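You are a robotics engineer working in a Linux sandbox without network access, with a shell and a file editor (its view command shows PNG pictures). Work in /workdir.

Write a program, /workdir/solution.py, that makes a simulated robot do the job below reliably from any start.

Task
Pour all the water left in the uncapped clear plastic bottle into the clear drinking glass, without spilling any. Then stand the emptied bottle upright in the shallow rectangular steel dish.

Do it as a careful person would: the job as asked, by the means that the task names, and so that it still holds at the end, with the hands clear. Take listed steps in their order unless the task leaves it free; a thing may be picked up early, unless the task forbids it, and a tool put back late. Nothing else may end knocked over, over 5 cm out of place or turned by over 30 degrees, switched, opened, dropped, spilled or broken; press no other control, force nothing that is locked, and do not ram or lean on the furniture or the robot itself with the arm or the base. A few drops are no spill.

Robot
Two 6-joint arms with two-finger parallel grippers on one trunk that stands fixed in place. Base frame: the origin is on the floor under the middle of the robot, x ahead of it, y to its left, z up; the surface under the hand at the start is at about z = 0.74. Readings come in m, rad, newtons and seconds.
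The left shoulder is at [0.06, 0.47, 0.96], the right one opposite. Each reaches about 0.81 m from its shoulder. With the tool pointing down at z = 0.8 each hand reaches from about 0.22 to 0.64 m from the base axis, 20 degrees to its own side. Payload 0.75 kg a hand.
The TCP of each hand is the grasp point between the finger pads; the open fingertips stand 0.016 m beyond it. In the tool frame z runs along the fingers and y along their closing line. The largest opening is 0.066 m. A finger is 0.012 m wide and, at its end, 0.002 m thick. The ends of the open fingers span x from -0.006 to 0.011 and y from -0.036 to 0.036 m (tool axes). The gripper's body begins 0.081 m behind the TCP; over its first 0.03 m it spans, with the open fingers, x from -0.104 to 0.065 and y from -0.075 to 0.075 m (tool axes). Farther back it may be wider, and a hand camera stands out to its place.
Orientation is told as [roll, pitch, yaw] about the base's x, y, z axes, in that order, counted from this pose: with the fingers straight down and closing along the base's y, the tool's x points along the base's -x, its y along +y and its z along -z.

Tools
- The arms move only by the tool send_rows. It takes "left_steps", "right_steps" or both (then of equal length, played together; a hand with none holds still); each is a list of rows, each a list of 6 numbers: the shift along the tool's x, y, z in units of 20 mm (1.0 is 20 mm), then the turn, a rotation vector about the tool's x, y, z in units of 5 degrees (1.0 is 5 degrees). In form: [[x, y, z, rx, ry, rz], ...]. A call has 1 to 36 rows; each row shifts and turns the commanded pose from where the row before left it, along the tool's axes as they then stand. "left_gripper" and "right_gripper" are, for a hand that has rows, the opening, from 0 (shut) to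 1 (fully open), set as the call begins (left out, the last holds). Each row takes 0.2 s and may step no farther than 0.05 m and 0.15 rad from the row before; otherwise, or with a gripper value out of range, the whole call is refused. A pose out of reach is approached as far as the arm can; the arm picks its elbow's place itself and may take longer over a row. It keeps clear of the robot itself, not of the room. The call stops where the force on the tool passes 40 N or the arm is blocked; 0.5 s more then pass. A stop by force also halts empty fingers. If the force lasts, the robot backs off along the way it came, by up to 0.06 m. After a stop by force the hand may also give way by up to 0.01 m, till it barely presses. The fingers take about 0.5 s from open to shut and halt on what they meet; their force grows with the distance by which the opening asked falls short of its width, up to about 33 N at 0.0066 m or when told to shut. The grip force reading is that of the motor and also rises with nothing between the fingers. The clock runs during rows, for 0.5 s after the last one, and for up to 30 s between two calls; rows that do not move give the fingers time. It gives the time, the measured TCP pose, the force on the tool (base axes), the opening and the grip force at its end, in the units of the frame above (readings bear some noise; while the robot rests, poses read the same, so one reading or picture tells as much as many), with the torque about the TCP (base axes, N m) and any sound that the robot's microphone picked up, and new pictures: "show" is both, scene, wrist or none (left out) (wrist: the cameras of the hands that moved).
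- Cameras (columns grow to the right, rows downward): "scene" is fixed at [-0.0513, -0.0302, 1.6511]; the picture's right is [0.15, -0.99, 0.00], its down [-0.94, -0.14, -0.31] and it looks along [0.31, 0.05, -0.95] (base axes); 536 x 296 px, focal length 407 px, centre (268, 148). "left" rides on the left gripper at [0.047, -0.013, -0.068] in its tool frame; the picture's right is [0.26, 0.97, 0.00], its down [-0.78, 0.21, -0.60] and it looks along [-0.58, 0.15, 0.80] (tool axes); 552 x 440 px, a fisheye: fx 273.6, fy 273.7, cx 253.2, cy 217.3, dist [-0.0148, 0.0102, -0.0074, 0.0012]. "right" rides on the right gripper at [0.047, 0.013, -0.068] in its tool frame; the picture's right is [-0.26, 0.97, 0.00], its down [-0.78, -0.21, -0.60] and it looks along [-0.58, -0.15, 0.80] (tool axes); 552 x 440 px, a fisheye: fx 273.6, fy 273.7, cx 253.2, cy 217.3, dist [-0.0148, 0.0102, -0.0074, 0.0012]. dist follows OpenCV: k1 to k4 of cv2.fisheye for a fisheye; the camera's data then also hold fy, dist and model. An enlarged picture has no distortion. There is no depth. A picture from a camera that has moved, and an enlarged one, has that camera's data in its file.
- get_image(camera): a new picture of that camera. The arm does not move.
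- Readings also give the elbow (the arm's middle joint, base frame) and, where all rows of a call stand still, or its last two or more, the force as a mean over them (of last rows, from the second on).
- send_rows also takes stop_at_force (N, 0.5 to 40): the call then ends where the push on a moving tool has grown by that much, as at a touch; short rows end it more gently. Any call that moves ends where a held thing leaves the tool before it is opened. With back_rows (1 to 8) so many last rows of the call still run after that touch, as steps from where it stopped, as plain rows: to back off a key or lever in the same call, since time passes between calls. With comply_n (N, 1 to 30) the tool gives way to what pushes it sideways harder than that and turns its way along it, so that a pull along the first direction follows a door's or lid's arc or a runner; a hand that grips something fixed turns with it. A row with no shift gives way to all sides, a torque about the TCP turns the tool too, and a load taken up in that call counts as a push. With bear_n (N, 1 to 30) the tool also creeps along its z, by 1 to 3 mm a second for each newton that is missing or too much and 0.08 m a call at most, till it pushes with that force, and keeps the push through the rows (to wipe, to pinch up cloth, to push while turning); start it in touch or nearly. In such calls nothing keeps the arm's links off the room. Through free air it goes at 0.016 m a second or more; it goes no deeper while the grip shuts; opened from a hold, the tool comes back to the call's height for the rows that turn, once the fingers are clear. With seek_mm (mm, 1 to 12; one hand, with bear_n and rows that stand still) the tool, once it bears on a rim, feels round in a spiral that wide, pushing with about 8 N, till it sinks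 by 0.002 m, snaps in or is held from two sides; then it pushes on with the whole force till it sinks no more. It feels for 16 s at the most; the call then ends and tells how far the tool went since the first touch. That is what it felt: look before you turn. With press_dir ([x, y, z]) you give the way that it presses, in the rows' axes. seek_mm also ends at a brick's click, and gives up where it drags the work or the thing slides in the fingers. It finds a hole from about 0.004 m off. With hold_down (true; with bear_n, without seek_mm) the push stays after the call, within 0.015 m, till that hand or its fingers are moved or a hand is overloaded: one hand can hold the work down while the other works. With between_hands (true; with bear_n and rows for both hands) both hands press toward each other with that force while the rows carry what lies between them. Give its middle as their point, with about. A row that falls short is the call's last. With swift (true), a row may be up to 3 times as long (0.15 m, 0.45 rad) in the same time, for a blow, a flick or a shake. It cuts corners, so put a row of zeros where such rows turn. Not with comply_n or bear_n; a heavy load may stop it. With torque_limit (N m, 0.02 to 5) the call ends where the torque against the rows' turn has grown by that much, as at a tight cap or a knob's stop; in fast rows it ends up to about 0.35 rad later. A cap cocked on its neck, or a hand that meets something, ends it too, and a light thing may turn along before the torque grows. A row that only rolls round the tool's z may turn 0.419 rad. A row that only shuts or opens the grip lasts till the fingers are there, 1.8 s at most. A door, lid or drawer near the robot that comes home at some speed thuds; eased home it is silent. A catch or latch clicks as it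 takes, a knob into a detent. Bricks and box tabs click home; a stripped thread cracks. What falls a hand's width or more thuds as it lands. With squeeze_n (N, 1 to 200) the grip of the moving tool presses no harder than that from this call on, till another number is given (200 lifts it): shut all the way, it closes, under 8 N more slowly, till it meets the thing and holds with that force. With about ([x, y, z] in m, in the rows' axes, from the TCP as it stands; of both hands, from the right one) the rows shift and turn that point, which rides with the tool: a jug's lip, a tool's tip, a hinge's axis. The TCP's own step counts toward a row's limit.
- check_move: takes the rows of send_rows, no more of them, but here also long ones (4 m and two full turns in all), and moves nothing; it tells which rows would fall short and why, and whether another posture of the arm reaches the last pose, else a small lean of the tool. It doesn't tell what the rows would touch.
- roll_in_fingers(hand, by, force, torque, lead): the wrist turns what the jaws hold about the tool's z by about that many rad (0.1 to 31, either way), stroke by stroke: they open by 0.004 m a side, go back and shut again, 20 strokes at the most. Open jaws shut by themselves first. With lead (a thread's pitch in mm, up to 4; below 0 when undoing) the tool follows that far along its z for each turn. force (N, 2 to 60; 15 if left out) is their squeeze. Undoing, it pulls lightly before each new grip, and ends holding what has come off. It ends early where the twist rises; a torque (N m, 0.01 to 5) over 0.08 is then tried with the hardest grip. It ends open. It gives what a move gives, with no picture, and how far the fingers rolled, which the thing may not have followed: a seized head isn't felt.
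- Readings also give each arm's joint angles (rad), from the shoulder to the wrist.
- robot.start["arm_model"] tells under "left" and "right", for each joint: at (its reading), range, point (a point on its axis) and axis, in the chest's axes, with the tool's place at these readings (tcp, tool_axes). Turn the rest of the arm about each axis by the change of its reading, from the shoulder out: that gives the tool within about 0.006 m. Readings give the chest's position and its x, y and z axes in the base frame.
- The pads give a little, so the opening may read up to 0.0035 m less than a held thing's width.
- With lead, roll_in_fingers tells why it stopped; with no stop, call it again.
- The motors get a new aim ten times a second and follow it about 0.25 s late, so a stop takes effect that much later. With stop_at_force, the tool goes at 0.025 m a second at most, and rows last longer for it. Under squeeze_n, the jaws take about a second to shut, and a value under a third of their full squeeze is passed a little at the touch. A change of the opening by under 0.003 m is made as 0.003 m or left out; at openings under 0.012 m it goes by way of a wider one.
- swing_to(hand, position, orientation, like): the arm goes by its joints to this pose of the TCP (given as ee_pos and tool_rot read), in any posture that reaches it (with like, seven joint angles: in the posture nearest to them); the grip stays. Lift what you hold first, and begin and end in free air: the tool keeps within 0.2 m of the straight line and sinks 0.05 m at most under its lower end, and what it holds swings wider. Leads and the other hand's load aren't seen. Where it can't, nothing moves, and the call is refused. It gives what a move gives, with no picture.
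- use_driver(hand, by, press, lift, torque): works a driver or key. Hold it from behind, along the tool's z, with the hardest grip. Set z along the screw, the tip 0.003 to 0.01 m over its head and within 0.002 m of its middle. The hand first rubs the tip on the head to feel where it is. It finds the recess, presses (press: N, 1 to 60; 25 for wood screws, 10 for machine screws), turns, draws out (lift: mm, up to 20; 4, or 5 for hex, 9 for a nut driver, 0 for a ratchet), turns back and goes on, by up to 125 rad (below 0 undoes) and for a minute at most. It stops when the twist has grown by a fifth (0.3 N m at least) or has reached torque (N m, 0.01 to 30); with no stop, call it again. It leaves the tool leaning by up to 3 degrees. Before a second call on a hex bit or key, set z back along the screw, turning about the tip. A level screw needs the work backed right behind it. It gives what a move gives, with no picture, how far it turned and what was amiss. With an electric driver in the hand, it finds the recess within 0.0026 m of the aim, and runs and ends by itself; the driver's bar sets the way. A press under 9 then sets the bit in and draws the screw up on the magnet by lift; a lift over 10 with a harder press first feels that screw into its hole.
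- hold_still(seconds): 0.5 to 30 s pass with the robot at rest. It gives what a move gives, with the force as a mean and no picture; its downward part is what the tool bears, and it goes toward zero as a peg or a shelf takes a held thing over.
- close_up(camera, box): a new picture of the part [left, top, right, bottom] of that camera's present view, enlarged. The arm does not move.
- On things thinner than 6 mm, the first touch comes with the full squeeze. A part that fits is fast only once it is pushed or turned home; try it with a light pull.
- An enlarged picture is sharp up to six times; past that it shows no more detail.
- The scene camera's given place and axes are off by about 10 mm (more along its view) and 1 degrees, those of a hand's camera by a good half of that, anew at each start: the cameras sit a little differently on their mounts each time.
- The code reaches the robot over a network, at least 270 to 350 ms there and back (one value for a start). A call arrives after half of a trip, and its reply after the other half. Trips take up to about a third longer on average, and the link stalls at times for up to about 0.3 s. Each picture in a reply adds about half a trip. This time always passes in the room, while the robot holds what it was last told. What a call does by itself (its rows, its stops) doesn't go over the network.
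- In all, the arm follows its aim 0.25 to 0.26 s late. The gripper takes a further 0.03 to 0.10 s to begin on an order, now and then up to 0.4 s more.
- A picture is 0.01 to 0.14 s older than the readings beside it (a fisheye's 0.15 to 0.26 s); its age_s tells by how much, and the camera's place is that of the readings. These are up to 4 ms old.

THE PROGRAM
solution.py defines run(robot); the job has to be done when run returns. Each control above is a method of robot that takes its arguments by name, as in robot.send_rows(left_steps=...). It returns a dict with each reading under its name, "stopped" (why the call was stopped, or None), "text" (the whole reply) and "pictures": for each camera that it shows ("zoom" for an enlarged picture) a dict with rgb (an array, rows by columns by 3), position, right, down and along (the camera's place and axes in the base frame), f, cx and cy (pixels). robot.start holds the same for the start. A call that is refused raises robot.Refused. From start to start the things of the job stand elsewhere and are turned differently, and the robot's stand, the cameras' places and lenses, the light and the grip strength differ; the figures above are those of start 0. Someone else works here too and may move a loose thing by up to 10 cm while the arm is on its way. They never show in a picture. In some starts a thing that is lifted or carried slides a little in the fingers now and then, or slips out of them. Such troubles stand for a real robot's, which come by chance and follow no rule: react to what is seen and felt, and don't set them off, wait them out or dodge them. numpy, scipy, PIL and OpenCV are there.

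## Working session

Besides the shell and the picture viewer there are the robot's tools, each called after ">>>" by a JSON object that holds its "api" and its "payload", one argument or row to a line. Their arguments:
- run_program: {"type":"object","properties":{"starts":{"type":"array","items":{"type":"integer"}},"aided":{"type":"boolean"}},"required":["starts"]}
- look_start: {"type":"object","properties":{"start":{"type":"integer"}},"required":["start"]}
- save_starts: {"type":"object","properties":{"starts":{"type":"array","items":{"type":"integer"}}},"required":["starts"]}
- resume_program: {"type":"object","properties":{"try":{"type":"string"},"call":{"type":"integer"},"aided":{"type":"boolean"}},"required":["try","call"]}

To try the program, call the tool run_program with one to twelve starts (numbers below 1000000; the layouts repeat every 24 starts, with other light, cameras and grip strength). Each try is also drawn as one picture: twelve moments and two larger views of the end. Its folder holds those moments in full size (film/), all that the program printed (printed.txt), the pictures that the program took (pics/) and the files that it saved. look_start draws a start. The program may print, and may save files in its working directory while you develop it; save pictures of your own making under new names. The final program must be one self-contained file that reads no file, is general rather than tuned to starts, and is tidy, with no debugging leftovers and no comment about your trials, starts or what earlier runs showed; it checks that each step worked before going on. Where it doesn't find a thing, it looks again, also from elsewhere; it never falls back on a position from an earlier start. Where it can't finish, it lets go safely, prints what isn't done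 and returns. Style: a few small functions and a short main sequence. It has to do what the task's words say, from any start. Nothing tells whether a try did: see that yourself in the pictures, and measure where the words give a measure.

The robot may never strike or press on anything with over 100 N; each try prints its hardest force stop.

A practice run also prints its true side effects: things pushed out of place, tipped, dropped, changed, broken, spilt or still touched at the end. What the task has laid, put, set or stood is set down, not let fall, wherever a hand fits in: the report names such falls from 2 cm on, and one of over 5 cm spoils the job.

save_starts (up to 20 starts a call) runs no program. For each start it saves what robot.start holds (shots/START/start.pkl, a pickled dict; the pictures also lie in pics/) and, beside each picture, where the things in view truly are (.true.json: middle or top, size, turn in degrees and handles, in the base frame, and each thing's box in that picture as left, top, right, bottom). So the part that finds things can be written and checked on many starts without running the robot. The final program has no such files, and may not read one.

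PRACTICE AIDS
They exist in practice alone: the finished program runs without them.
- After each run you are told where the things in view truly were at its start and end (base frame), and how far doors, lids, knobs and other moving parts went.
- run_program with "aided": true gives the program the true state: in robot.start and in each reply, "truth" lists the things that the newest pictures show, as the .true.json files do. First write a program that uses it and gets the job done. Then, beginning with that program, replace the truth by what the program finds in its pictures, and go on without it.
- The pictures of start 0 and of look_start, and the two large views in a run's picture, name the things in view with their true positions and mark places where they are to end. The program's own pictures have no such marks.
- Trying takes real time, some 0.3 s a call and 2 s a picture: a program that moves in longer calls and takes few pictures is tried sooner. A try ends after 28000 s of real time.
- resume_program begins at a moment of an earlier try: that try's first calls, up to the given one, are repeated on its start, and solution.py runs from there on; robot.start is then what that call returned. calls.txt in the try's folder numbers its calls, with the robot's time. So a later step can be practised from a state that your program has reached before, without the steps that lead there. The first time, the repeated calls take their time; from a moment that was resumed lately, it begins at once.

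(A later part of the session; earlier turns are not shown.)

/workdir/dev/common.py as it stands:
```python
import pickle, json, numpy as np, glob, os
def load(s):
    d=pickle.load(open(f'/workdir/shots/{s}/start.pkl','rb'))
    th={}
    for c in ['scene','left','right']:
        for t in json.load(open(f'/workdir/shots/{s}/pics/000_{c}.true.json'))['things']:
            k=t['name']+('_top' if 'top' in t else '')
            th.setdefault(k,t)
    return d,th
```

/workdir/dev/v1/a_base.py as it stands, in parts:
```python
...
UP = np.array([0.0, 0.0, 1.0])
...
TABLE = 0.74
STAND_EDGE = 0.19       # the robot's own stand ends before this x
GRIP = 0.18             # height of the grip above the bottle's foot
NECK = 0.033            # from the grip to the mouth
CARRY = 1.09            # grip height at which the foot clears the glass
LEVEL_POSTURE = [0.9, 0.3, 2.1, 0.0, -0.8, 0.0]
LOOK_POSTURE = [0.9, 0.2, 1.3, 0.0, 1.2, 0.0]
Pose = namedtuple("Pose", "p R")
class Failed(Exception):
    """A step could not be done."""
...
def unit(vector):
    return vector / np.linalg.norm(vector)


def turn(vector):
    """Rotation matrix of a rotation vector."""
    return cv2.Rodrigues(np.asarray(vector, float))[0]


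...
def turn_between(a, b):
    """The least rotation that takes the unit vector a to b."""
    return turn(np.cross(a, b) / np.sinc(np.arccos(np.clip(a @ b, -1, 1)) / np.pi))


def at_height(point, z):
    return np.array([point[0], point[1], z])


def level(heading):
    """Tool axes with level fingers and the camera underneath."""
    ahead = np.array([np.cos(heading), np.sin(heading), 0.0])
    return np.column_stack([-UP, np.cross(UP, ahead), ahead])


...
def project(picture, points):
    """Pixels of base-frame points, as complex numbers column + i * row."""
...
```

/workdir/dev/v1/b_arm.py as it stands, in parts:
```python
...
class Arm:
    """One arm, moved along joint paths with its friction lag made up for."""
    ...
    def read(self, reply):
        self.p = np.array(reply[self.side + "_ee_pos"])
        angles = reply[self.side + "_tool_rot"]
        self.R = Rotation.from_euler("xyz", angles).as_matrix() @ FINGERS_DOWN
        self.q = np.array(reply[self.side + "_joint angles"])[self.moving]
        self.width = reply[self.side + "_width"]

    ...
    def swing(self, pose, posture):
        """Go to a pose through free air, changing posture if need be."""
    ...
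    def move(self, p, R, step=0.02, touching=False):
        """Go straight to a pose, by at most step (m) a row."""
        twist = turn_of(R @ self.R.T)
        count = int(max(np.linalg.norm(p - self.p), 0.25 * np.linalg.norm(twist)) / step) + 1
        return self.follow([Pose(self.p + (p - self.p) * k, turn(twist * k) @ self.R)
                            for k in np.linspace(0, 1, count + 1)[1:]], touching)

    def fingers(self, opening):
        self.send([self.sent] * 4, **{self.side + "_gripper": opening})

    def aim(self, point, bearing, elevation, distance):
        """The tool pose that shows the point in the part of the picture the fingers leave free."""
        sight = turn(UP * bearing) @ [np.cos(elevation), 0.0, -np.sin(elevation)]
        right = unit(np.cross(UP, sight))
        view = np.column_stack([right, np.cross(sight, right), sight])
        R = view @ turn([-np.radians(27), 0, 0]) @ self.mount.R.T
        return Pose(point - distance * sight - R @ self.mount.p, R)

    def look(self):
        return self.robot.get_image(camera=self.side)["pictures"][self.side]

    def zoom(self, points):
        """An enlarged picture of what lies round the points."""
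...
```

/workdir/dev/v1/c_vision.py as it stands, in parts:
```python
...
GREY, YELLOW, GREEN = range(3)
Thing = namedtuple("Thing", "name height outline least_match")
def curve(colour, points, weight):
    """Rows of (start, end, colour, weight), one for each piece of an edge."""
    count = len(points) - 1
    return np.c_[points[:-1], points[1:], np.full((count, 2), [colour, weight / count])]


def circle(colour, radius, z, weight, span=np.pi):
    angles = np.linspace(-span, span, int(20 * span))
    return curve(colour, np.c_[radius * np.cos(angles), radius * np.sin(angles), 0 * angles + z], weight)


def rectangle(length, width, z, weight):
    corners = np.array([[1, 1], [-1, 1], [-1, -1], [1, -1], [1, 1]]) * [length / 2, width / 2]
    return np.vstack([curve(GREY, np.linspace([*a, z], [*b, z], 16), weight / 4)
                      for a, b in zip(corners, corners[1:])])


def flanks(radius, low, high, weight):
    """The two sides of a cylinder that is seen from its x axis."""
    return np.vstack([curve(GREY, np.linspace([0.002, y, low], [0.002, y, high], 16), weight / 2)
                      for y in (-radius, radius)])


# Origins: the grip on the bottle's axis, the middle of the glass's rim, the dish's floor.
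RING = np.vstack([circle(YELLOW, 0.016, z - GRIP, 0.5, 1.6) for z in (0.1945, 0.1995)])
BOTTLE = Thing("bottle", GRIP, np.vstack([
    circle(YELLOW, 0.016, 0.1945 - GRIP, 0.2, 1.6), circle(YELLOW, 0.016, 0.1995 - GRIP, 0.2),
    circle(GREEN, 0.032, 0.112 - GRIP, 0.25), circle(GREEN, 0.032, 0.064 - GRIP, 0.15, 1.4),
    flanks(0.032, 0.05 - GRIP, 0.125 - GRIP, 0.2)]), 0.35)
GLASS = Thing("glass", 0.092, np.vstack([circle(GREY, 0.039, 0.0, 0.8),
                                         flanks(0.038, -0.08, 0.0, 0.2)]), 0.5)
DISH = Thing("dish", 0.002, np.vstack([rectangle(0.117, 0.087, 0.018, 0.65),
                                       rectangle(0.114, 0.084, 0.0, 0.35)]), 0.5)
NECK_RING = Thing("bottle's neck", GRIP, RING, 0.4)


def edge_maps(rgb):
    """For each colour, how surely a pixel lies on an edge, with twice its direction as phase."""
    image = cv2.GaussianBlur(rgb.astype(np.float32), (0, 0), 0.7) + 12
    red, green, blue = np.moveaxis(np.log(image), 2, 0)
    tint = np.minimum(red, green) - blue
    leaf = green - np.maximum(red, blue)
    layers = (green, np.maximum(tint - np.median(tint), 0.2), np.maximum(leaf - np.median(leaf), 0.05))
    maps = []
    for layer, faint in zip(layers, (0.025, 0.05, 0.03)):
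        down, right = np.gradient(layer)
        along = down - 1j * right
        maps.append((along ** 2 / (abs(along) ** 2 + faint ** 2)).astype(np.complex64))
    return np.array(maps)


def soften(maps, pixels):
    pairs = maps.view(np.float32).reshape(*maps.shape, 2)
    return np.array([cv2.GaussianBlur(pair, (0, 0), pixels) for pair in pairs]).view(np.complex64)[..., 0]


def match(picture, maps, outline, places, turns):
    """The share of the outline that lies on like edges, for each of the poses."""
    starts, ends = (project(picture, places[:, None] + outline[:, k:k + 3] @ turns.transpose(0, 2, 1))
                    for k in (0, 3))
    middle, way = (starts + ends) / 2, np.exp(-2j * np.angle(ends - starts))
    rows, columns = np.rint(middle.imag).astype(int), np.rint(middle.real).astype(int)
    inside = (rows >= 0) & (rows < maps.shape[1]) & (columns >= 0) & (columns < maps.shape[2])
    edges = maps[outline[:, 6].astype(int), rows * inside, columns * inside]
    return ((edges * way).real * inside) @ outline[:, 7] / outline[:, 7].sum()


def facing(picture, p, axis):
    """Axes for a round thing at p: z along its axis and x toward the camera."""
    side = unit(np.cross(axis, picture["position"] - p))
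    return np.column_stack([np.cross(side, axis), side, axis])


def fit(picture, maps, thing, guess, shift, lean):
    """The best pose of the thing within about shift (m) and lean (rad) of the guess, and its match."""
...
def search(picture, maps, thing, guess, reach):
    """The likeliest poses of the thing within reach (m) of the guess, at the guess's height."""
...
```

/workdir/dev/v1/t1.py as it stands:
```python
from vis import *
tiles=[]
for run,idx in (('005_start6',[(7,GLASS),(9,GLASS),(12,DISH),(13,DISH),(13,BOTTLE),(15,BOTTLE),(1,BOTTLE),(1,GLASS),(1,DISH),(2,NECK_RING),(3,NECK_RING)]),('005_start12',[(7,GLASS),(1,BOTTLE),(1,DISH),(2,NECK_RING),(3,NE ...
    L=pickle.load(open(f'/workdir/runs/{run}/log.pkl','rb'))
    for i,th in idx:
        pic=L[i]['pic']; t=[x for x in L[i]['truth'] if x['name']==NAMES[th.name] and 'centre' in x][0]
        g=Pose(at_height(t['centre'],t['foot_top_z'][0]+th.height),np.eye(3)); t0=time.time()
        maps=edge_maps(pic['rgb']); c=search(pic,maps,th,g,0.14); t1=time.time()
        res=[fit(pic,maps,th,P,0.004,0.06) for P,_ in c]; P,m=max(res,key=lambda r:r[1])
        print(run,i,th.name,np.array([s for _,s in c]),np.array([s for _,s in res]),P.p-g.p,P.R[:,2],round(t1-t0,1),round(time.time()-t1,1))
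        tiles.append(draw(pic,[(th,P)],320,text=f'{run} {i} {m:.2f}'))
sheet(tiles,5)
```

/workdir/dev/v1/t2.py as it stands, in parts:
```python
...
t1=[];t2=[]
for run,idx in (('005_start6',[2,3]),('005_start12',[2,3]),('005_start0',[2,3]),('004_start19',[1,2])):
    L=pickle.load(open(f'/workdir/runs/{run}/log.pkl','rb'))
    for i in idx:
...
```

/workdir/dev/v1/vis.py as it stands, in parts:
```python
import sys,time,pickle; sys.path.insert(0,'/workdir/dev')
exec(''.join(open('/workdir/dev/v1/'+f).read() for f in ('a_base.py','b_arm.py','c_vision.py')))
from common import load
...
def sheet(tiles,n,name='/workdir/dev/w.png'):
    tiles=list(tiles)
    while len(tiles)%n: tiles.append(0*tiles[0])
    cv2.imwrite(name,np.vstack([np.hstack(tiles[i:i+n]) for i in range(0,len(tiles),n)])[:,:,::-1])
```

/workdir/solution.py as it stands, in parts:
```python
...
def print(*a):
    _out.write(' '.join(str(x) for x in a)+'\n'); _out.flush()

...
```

View /workdir/dev/w.png

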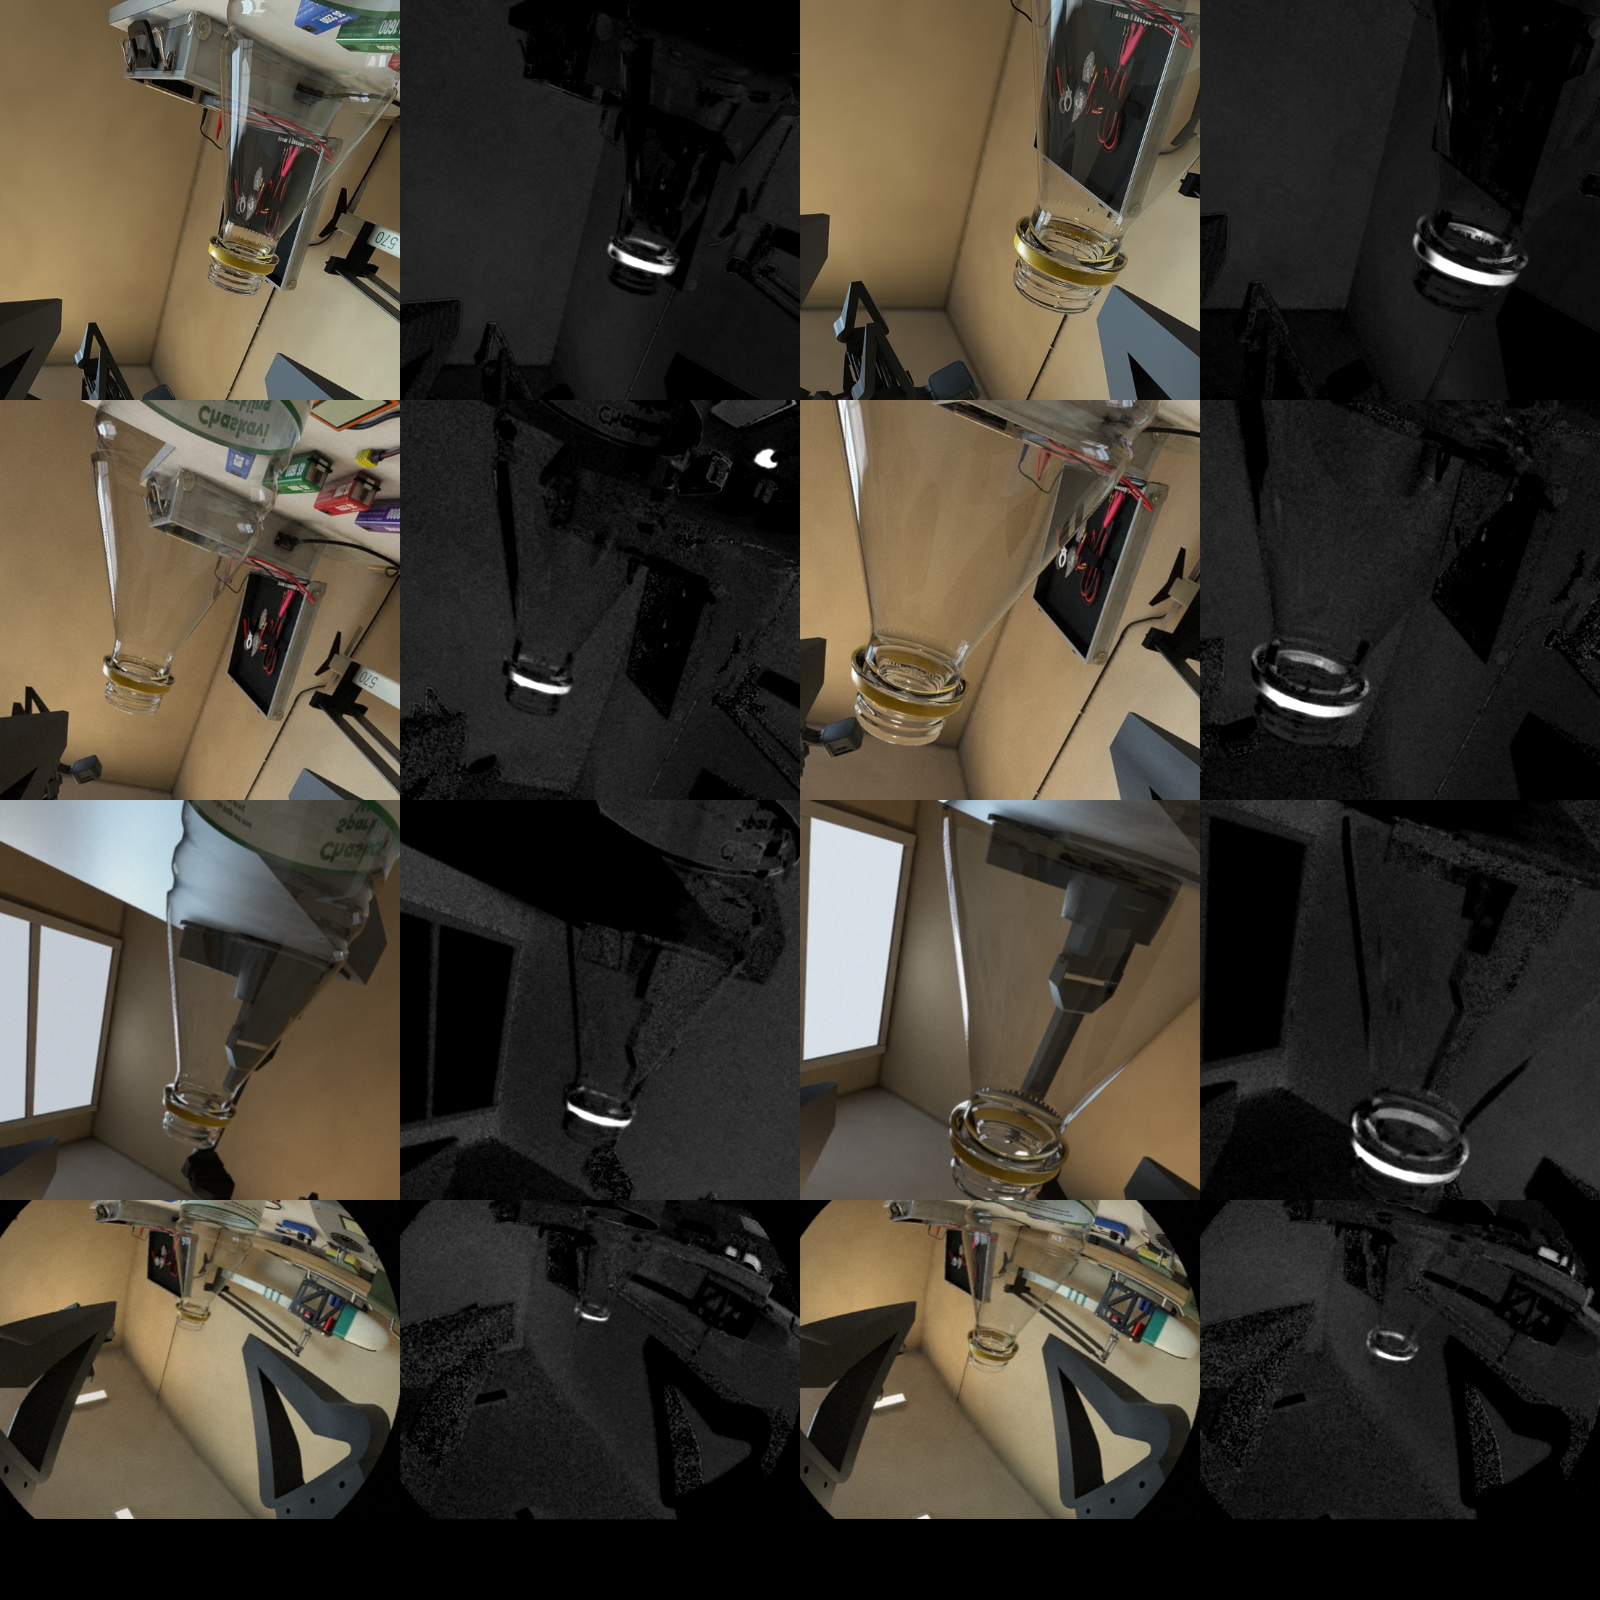

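```bash
cd /workdir/dev/v1 && python - <<'EOF'
s=open('c_vision.py').read()
a=s.index('# Origins:'); b=s.index('def soften')
s=s[:a]+'''# Origins: the grip on the bottle's axis, the middle of the glass's rim, the dish's floor.
BOTTLE = Thing("bottle", GRIP, np.vstack([
    circle(YELLOW, 0.016, 0.197 - GRIP, 0.3),
    circle(GREEN, 0.032, 0.112 - GRIP, 0.3), circle(GREEN, 0.032, 0.064 - GRIP, 0.2, 1.4),
    flanks(0.032, 0.05 - GRIP, 0.125 - GRIP, 0.2)]), 0.35)
RING = Thing("bottle's neck", GRIP, np.vstack([
    circle(YELLOW, 0.016, 0.196 - GRIP, 0.9, 1.5), circle(YELLOW, 0.016, 0.198 - GRIP, 0.9, 1.5),
    circle(YELLOW, 0.0185, 0.202 - GRIP, -0.4, 1.8),
    flanks(0.018, 0.192 - GRIP, 0.2 - GRIP, -0.4, YELLOW)]), 0.4)
GLASS = Thing("glass", 0.092, np.vstack([circle(GREY, 0.0372, 0.0, 0.45), circle(GREY, 0.04, 0.0, 0.45),
                                         flanks(0.039, -0.05, 0.0, 0.1)]), 0.5)
DISH = Thing("dish", 0.002, np.vstack([rectangle(0.117, 0.087, 0.018, 0.65),
                                       rectangle(0.114, 0.084, 0.0, 0.35)]), 0.5)


def edge_map(layer, faint):
    """How surely each pixel lies on an edge, with twice the edge's direction as phase."""
    down, right = np.gradient(layer)
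    along = down - 1j * right
    return along ** 2 / (abs(along) ** 2 + faint ** 2)


def edge_maps(rgb):
    image = cv2.GaussianBlur(rgb.astype(np.float32), (0, 0), 0.7) + 12
    red, green, blue = np.moveaxis(np.log(image), 2, 0)
    tint = np.minimum(red, green) - blue - abs(red - green)
    leaf = green - np.maximum(red, blue)
    return np.array([edge_map(green, 0.025),
                     np.clip((tint - np.median(tint) - 0.15) / 0.3, 0, 1),
                     edge_map(np.maximum(leaf - np.median(leaf), 0.05), 0.03)], np.complex64)


'''+s[b:]
s=s.replace("def flanks(radius, low, high, weight):","def flanks(radius, low, high, weight, colour=GREY):").replace("curve(GREY, np.linspace([0.002","curve(colour, np.linspace([0.002")
s=s.replace("np.exp(-2j * np.angle(ends - starts))","np.exp(-2j * np.angle(ends - starts) * (outline[:, 6] != YELLOW))")
s+='''def surround(thing, pose, margin):
    """Points that enclose the thing with a margin (m)."""
    points = pose.p + thing.outline[:, :3] @ pose.R.T
    return np.vstack([points + step for step in margin * np.vstack([np.eye(3), -np.eye(3)])])


def spot(eye, thing, guess, reach):
    """The thing's pose within reach (m) of the guess, from where the eye is now, or None."""
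    picture = eye.look()
    maps = edge_maps(picture["rgb"])
    fits = [fit(picture, maps, thing, pose, 0.004, 0.06) for pose, _ in search(picture, maps, thing, guess, reach)]
    pose, share = max(fits, key=lambda found: found[1])
    if share < 0.7 * thing.least_match:
        return None
    picture = eye.zoom(surround(thing, pose, 0.01))
    pose, share = fit(picture, edge_maps(picture["rgb"]), thing, pose, 0.002, 0.04)
    return pose if share > thing.least_match else None


'''
open('c_vision.py','w').write(s)
EOF
cat > d_steps.py <<'EOF'
# ---------------------------------------------------------------- looking

def standing(thing, place):
    return Pose(at_height(place, TABLE + thing.height), np.eye(3))


def viewpoints(eye, point):
    """Poses from which the eye sees the point from aside and above, the squarest first."""
    for offset in (0, -20, 20, -40, -60):
        for distance in (0.44, 0.5, 0.56):
            view = eye.aim(point, eye.inward * np.radians(90 + offset), np.radians(44), distance)
            if view.p[0] > STAND_EDGE + 0.05 and eye.ease([view], LOOK_POSTURE) > 0.1:
                yield view
                break


def watch(eye, place, height):
    for view in viewpoints(eye, at_height(place, height)):
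        eye.swing(view, LOOK_POSTURE)
        yield


def find(eye, thing, place, height=0.85):
    """Look for a thing round the place where it was, from several sides if need be."""
    for _ in watch(eye, place, height):
        pose = spot(eye, thing, standing(thing, place), 0.15)
        if pose:
            return pose
    raise Failed(f"the {thing.name} was not found again")


def survey(arms):
    """Where the bottle, the glass and the dish stand."""
    places = {}
    for x, y in ((0.35, 0.2), (0.35, 0.0), (0.45, 0.1), (0.35, 0.38), (0.3, 0.1)):
        for eye in arms:
            middle = np.array([x, -eye.inward * y])
            next(watch(eye, middle, 0.8), None)
            for thing in (BOTTLE, GLASS, DISH):
                pose = thing.name not in places and spot(eye, thing, standing(thing, middle), 0.24)
                if pose:
                    places[thing.name] = pose.p
            if len(places) == 3:
                return places["bottle"], places["glass"], places["dish"]
    raise Failed(f"only these were found: {sorted(places)}")


def measure(hand, eye, thing, target, anchor, reach):
    """See the held bottle against a standing thing.

    target is the thing's pose as the eye last saw it and anchor its place in
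    the hand's readings. Returns both anew and the bottle's axis, or None.
    """
    target = spot(eye, thing, target, reach)
    if target is None:
        return None
    to_level = turn_between(target.R[:, 2], UP)
    guess = Pose(target.p + to_level.T @ (hand.p - anchor), to_level.T @ hand.R[:, [2, 1, 0]] * [1, 1, -1])
    bottle = spot(eye, BOTTLE, guess, reach)
    if bottle is None:
        return None
    return target, hand.p - to_level @ (bottle.p - target.p), to_level @ bottle.R[:, 2]


# ---------------------------------------------------------------- handling

def best_level(hand, place, poses_for):
    """The level tool axes with which the arm reaches poses_for(axes) most easily, and that ease."""
    x, y = place[:2] - hand.points[0, :2]
    options = [level(np.arctan2(y, x) + hand.inward * angle) for angle in np.radians(range(0, 91, 10))]
    eases = [hand.ease(poses_for(R), LEVEL_POSTURE) for R in options]
    best = np.argmax(eases - 0.003 * np.arange(len(options)))
    return options[best], eases[best]


def side_grip(hand, place, back):
    return best_level(hand, place, lambda R: [Pose(at_height(place, z) - distance * R[:, 2], R)
                                              for distance in (back, 0) for z in (CARRY, TABLE + GRIP)])


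def holding(hand):
    return hand.width > 0.012


def firm(hand):
    """Whether the fingers still sit on the bottle's taper and not up on its neck."""
    return hand.width > 0.028


def close_in(hand, R):
    """Bring the open fingers round the neck, guided by the hand's own camera."""
    neck, reach = standing(RING, hand.p + 0.1 * R[:, 2]), 0.1
    for back in (0.05, 0.02, -0.004):
        neck = spot(hand, RING, Pose(neck.p, np.eye(3)), reach)
        if neck is None:
            return False
        ahead = (neck.p - hand.p) @ R[:, 2]
        if abs((neck.p - hand.p) @ R[:, 1]) > 0.012:
            hand.move(neck.p - max(ahead, 0.05) * R[:, 2], R)
        hand.move(neck.p - back * R[:, 2], R, 0.01)
        reach = 0.03
    return True


def clasp(hand, R):
    """Shut the fingers at the height where the taper has the right width."""
    place = hand.p
    for _ in range(3):
        hand.fingers(0)
        if not holding(hand) or 0.032 < hand.width < 0.04:
            break
        place = place + UP * np.clip((hand.width - 0.036) / 0.62, -0.015, 0.015)
        hand.fingers(1)
        hand.move(place, R, 0.005)
    return firm(hand) and hand.width < 0.045


def touch_down(hand):
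    """Lower the bottle in small steps until the hand no longer follows."""
    goal = Pose(hand.p, hand.R)
    while goal.p[2] > TABLE + GRIP - 0.04 and hand.p[2] < goal.p[2] + 0.005:
        goal = Pose(goal.p - 0.006 * UP, goal.R)
        hand.follow([goal], touching=True)


def let_go(hand):
    """Open, draw back and rise."""
    place, R = hand.p, hand.R
    hand.fingers(1)
    hand.move(place - 0.06 * R[:, 2], R, 0.01)
    hand.move(at_height(hand.p, CARRY), R)


def pick_up(hand, eye, place):
    """Take the bottle and lift it; grip anew if it slides. Returns the pose of the grip."""
    for _ in range(10):
        place = find(eye, BOTTLE, place).p
        R, ease = side_grip(hand, place, 0.1)
        hand.swing(Pose(at_height(place, CARRY) - 0.1 * R[:, 2], R), LEVEL_POSTURE)
        hand.fingers(1)
        bottle = spot(eye, BOTTLE, standing(BOTTLE, place), 0.03)
        if bottle is None or np.linalg.norm((bottle.p - place)[:2]) > 0.02:
            continue
        hand.move(at_height(place, TABLE + GRIP) - 0.1 * R[:, 2], R)
        if close_in(hand, R) and clasp(hand, R):
            grip = Pose(hand.p, R)
            hand.move(grip.p + 0.04 * UP, R, 0.008)
            if firm(hand):
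                hand.move(at_height(grip.p, CARRY), R, 0.015)
                return grip
            if holding(hand):
                touch_down(hand)
        let_go(hand)
    raise Failed("the bottle could not be held")


def put_back(hand, grip):
    hand.move(at_height(grip.p, CARRY), grip.R)
    hand.move(grip.p + 0.035 * UP, grip.R, 0.015)
    touch_down(hand)
    let_go(hand)


def pour_pose(hand, rim, R, tilt, droop=0.0):
    """The hand's pose that has the mouth over the glass with the bottle tilted so far (degrees)."""
    cos, sin, out = np.cos(np.radians(tilt)), np.sin(np.radians(tilt)), -hand.inward * R[:, 1]
    mouth = rim + 0.015 * out + (0.065 + 0.22 * max(cos, 0)) * UP
    return Pose(mouth - NECK * (cos * UP - sin * out), turn(np.cross(out, UP) * np.radians(tilt + droop)) @ R)


def pour(hand, eye, place):
    """Empty the bottle into the glass. False if it had to be given up before the end."""
    rim = standing(GLASS, place).p
    R, ease = best_level(hand, rim, lambda R: [pour_pose(hand, rim, R, tilt) for tilt in (0, 50, 90, 120, 145)])
    out, droop, tilt = -hand.inward * R[:, 1], 0.0, 0

    def tip(goal, rate):
        steps = np.linspace(tilt, goal, int(abs(goal - tilt) / rate) + 1)
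        hand.move(*pour_pose(hand, rim, R, tilt, droop), 0.015)
        hand.follow([pour_pose(hand, rim, R, angle, droop) for angle in steps])
        return goal

    tilt = tip(68, 4)
    glass, reach = find(eye, GLASS, place, 0.9), 0.06
    for goal, rate in ((68, 4), (68, 4), (84, 2), (96, 0.8), (108, 0.7), (120, 1), (132, 1.5), (132, 1)):
        seen = measure(hand, eye, GLASS, glass, rim, reach)
        if seen:
            glass, rim, axis = seen
            droop = np.clip(droop + tilt - np.degrees(np.arctan2(-axis @ out, axis[2])), -10, 15)
            reach = 0.03
        tilt = tip(goal, rate)
    hand.robot.hold_still(seconds=2)
    tilt = tip(0, 4)
    return True


def stand_in_dish(hand, eye, place):
    R, ease = side_grip(hand, place, 0.06)
    next(watch(eye, place, 0.84))
    hand.move(at_height(place, CARRY), R)
    dish = find(eye, DISH, place, 0.84)
    floor, reach = standing(DISH, dish.p).p, 0.06
    for gap in (0.07, 0.035, 0.035, 0.035):
        hand.move(floor + (GRIP + gap) * UP, R, 0.012)
        seen = measure(hand, eye, DISH, dish, floor, reach)
        if seen:
            dish, floor, axis = seen
            R, reach = turn_between(axis, UP) @ hand.R, 0.03
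    hand.move(floor + (GRIP + 0.006) * UP, R, 0.005)
    touch_down(hand)
    measure(hand, eye, DISH, dish, floor, reach)
    let_go(hand)
    spot(eye, DISH, dish, 0.03)
    spot(eye, BOTTLE, standing(BOTTLE, dish.p), 0.05)


def run(robot):
    hand, eye = Arm(robot, "left"), Arm(robot, "right")
    for arm in (hand, eye):
        arm.sent = Pose(arm.p, arm.R)
        arm.fingers(0)
    bottle, glass, dish = survey((hand, eye))
    grip = pick_up(hand, eye, bottle)
    pour(hand, eye, glass)
    if side_grip(hand, dish, 0.06)[1] < 0.17:
        next(watch(eye, grip.p, 0.85))
        put_back(hand, grip)
        hand, eye = eye, hand
        eye.fingers(0)
        pick_up(hand, eye, grip.p)
    stand_in_dish(hand, eye, dish)
EOF
cat > z_harness.py <<'EOF'


# ================================================================ development harness
import pickle, inspect, traceback, builtins, time
np.set_printoptions(precision=3, suppress=True, linewidth=200)
LOG, CALLS, TRUE = [], [], {}
NAMES = {'bottle': 'water bottle', 'glass': 'tumbler', 'dish': 'steel parts dish', "bottle's neck": 'water bottle'}
_out = open('out.txt', 'w')
def note(*a): _out.write(' '.join(str(x) for x in a) + '\n'); _out.flush()
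def where(): return '/'.join(f.function for f in inspect.stack(0)[2:9][::-1] if f.function not in ('run', '_run', '<module>', 'call', 'wrapped', '<lambda>', 'send', 'main'))
class Spy:
    def __init__(s, robot): s.r = robot; s.start = robot.start; s.Refused = robot.Refused; s.pics = []; s.keep(robot.start)
    def keep(s, r):
        for t in r.get('truth') or []:
            if 'centre' in t: TRUE[t['name']] = t
    def __getattr__(s, name):
        def call(**kw):
            r = getattr(s.r, name)(**kw); s.keep(r)
            if name in ('get_image', 'close_up'):
                s.pics.append(list(r['pictures'].values())[0])
            else:
                side = kw.get('hand') or ('left' if 'left_steps' in kw else 'right'); b = TRUE.get('water bottle', {})
                extra = [l for l in r['text'].split('\n') if not l.startswith(('left_', 'right_', 'time', 'chest', 'left joints', 'right joints', 'truth'))]
                note(f"{r['time_s']:6.1f} {side[0]} {where():42s}", np.array(r[side + '_ee_pos']), 'w', r[side + '_width'], r['stopped'] or '', b.get('centre', ''), b.get('tilt', ''), b.get('foot_top_z', [''])[0], extra or '')
            return r
        return call
_spot, _run, _follow = spot, run, Arm.follow
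def follow(self, poses, touching=False):
    ok = _follow(self, poses, touching); e = (self.p - poses[-1].p) * 1000
    CALLS.append(dict(side=self.side, err=e, lag=self.lag.copy(), q=self.q, where=where()))
    if abs(e).max() > 3: note('         err', e.round(), 'lag', self.lag[:, 1])
    return ok
Arm.follow = follow
def true_pose(thing, guess):
    t = TRUE.get(NAMES[thing.name])
    if not t: return None
    c = np.array(t['centre'])
    if thing is DISH: return Pose(at_height(c, TABLE + 0.002), turn(UP * np.radians(t['yaw'])))
    if thing is GLASS: return Pose(at_height(c, 0.832), np.eye(3))
    axis = guess.R[:, 2]
    if t['tilt'] > 30:
        flat = unit(axis * [1, 1, 0]); a = np.radians(t['tilt']); axis = flat * np.sin(a) + UP * np.cos(a)
    return Pose(c + 0.074 * axis, turn_between(UP, axis))
def spot(eye, thing, guess, reach, *a):
    eye.robot.pics = []; t0 = time.process_time()
    got = _spot(eye, thing, guess, reach, *a); true = true_pose(thing, guess)
    if USE_TRUTH and thing is not RING and len(eye.robot.pics) < 2 and true and np.linalg.norm((true.p - guess.p)[:2]) < reach:
        eye.zoom(surround(thing, true, 0.035))
    LOG.append(dict(where=where(), side=eye.side, thing=thing.name, guess=tuple(guess), reach=reach, got=got and tuple(got), true=true and tuple(true),
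                    pics=eye.robot.pics, truth={k: TRUE.get(k) for k in set(NAMES.values())}, arms={a.side: (a.p, a.R, a.width) for a in ARMS}))
    note(f'   spot {len(LOG) - 1} {where()} {eye.side} {thing.name}', got and got.p, got and got.R[:, 2], 'off', got and true and got.p - true.p, f'{time.process_time() - t0:.1f}s')
    if USE_TRUTH and thing is not RING:
        return true if true and np.abs((true.p - guess.p)[:2]).max() < reach else None
    return got
ARMS = []
_init = Arm.__init__
def init(self, *a): _init(self, *a); ARMS.append(self)
Arm.__init__ = init
def run(robot):
    try: _run(Spy(robot))
    except Exception: note(traceback.format_exc()); builtins.print(traceback.format_exc()[-600:])
    finally: pickle.dump(LOG, open('log.pkl', 'wb')); pickle.dump(CALLS, open('calls.pkl', 'wb'))
EOF
cat > build.sh <<'EOF'
#!/bin/bash
cd /workdir/dev/v1
cat a_base.py b_arm.py c_vision.py d_steps.py > /workdir/dev/v1/final.py
if [ "$1" = final ]; then cp final.py /workdir/solution.py; else (cat final.py z_harness.py; echo "USE_TRUTH = $1") > /workdir/solution.py; fi
python -m py_compile /workdir/solution.py; rm -rf /workdir/__pycache__
EOF
chmod +x build.sh; ./build.sh True
sed -i "s/NECK_RING/RING/g" t1.py; python t1.py
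```

```text
005_start6 7 glass [0.613 0.257 0.245 0.166] [0.869 0.301 0.34  0.303] [-0.003 -0.003 -0.011] [ 0.012 -0.016  1.   ] 0.1 0.5
005_start6 9 glass [0.595 0.198 0.197 0.183] [0.863 0.422 0.304 0.365] [-0.003 -0.004 -0.01 ] [-0.001 -0.017  1.   ] 0.0 0.5
005_start6 12 dish [0.514 0.232 0.229 0.202] [0.836 0.835 0.838 0.492] [-0.001  0.009 -0.031] [-0.045 -0.073  0.996] 0.3 0.4
005_start6 13 dish [0.39  0.263 0.26  0.254] [0.597 0.391 0.319 0.391] [ 0.001  0.01  -0.037] [-0.129 -0.085  0.988] 0.3 0.4
005_start6 13 bottle [0.238 0.105 0.103 0.068] [0.414 0.201 0.226 0.198] [-0.009  0.006 -0.004] [-0.012  0.08   0.997] 0.1 0.6
005_start6 15 bottle [0.313 0.156 0.119 0.071] [0.488 0.271 0.505 0.188] [-0.005  0.003 -0.008] [0.042 0.019 0.999] 0.0 0.5
005_start6 1 bottle [0.138 0.129 0.088 0.087] [0.247 0.176 0.197 0.169] [-0.012 -0.001 -0.017] [0.049 0.068 0.996] 0.0 0.6
005_start6 1 glass [0.732 0.354 0.184 0.169] [0.854 0.573 0.859 0.232] [-0.023 -0.004 -0.003] [ 0.029 -0.061  0.998] 0.0 0.5
005_start6 1 dish [0.534 0.261 0.256 0.24 ] [0.701 0.555 0.709 0.264] [-0.008 -0.     0.   ] [0.096 0.008 0.995] 0.3 0.4
005_start6 2 bottle's neck [1.249 0.351 0.24  0.183] [1.744 1.746 1.754 1.745] [ 0.061 -0.039  0.007] [0.014 0.019 1.   ] 0.0 0.4
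005_start6 3 bottle's neck [0.964 0.295 0.217 0.213] [1.774 1.776 1.771 1.768] [ 0.06  -0.036  0.02 ] [-0.051  0.152  0.987] 0.0 0.5
005_start12 7 glass [0.65  0.182 0.157 0.13 ] [0.859 0.23  0.226 0.255] [ 0.013  0.02  -0.003] [ 0.022 -0.047  0.999] 0.0 0.5
005_start12 1 bottle [0.096 0.088 0.087 0.084] [0.156 0.197 0.288 0.161] [ 0.643  0.354 -0.434] [0.603 0.437 0.668] 0.0 0.6
005_start12 1 dish [0.523 0.3   0.21  0.2  ] [0.675 0.669 0.352 0.594] [ 0.004 -0.004  0.008] [-0.033  0.032  0.999] 0.3 0.4
005_start12 2 bottle's neck [0.587 0.233 0.017 0.011] [1.79  1.789 1.789 1.779] [-0.012 -0.052  0.025] [-0.011  0.157  0.988] 0.0 0.5
005_start12 3 bottle's neck [0.492 0.263 0.132 0.115] [1.747 1.168 1.754 1.697] [-0.011 -0.042  0.031] [-0.011  0.307  0.952] 0.0 0.6
007_start0 0 bottle [0.293 0.185 0.117 0.102] [0.495 0.302 0.17  0.152] [-0.003  0.051 -0.067] [0.006 0.461 0.888] 0.0 0.6
007_start0 0 glass [0.362 0.323 0.294 0.278] [0.659 0.501 0.385 0.657] [-0.006 -0.004 -0.023] [0.015 0.046 0.999] 0.0 0.5
007_start12 0 bottle [0.301 0.152 0.132 0.105] [0.461 0.329 0.348 0.167] [ 0.011  0.045 -0.029] [0.053 0.2   0.978] 0.0 0.6
007_start12 0 glass [0.271 0.153 0.127 0.124] [0.421 0.308 0.316 0.239] [ 0.02   0.07  -0.026] [ 0.05  -0.091  0.995] 0.0 0.5
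```

View /workdir/dev/w.png

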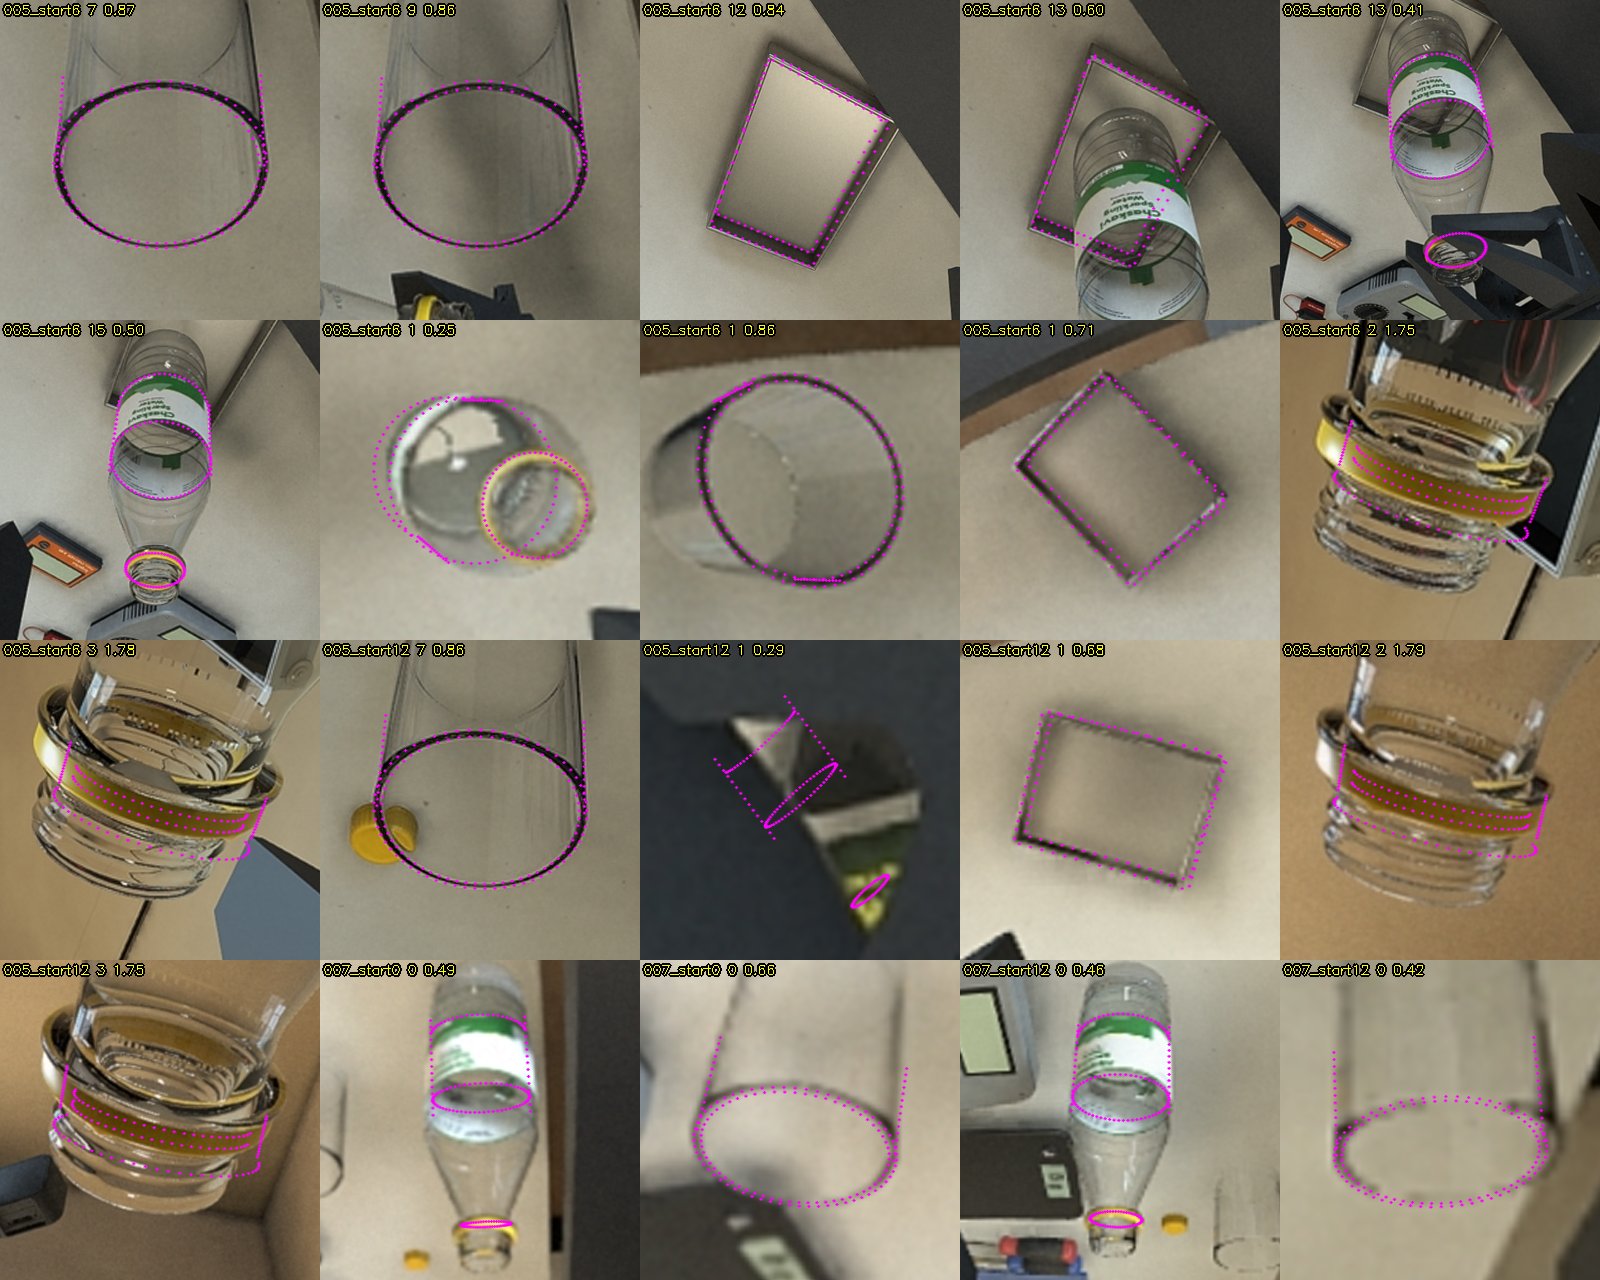

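```bash
cd /workdir/dev/v1 && cat > t3.py <<'EOF'
from vis import *
tiles=[]
for run,i in (('005_start12',2),('005_start12',3),('005_start0',2),('005_start6',3)):
    L=pickle.load(open(f'/workdir/runs/{run}/log.pkl','rb')); pic=L[i]['pic']
    t=[x for x in L[i]['truth'] if x['name']=='water bottle'][0]; g=standing=Pose(at_height(t['centre'],0.92),np.eye(3))
    maps=edge_maps(pic['rgb']); c=search(pic,maps,RING,g,0.05); P,m=fit(pic,maps,RING,c[0][0],0.002,0.0)
    ring=P.p+0.017*UP; ray=ring-pic['position']; d=np.linalg.norm((g.p-pic['position'])[:2]); ring=pic['position']+ray*d/np.linalg.norm(ray[:2])
    R=facing(pic,ring,UP); ys=np.arange(-0.04,0.04,0.0001); zs=np.arange(0.22,0.14,-0.0001)
    Y,Z=np.meshgrid(ys,zs); u=project(pic,ring+Y[...,None]*R[:,1]+(Z[...,None]-0.197)*UP)
    im=cv2.remap(pic['rgb'],u.real.astype(np.float32),u.imag.astype(np.float32),cv2.INTER_CUBIC)
    for k in range(0,800,100):
        for j in range(0,800,50): cv2.circle(im,(j,k),2,(255,0,255),-1); cv2.circle(im,(k,j),2,(255,0,255),-1)
        cv2.putText(im,str(220-k//10),(0,k+12),0,0.5,(255,255,255)); cv2.putText(im,str(k//10-40),(k,790),0,0.5,(255,255,255))
    print(ring-g.p,d,pic['position'][2]-ring[2]); tiles.append(im)
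sheet(tiles,2)
EOF
python t3.py
```

```text
[-0.017 -0.002  0.026] 0.15885446169371512 -0.04948482604275406
[-0.016 -0.003  0.025] 0.11156209033538231 -0.060085706549805606
[ 0.012 -0.005  0.033] 0.1575545937127826 -0.054966648421892916
[0.018 0.013 0.012] 0.11219500880163966 -0.041519203864782916
```

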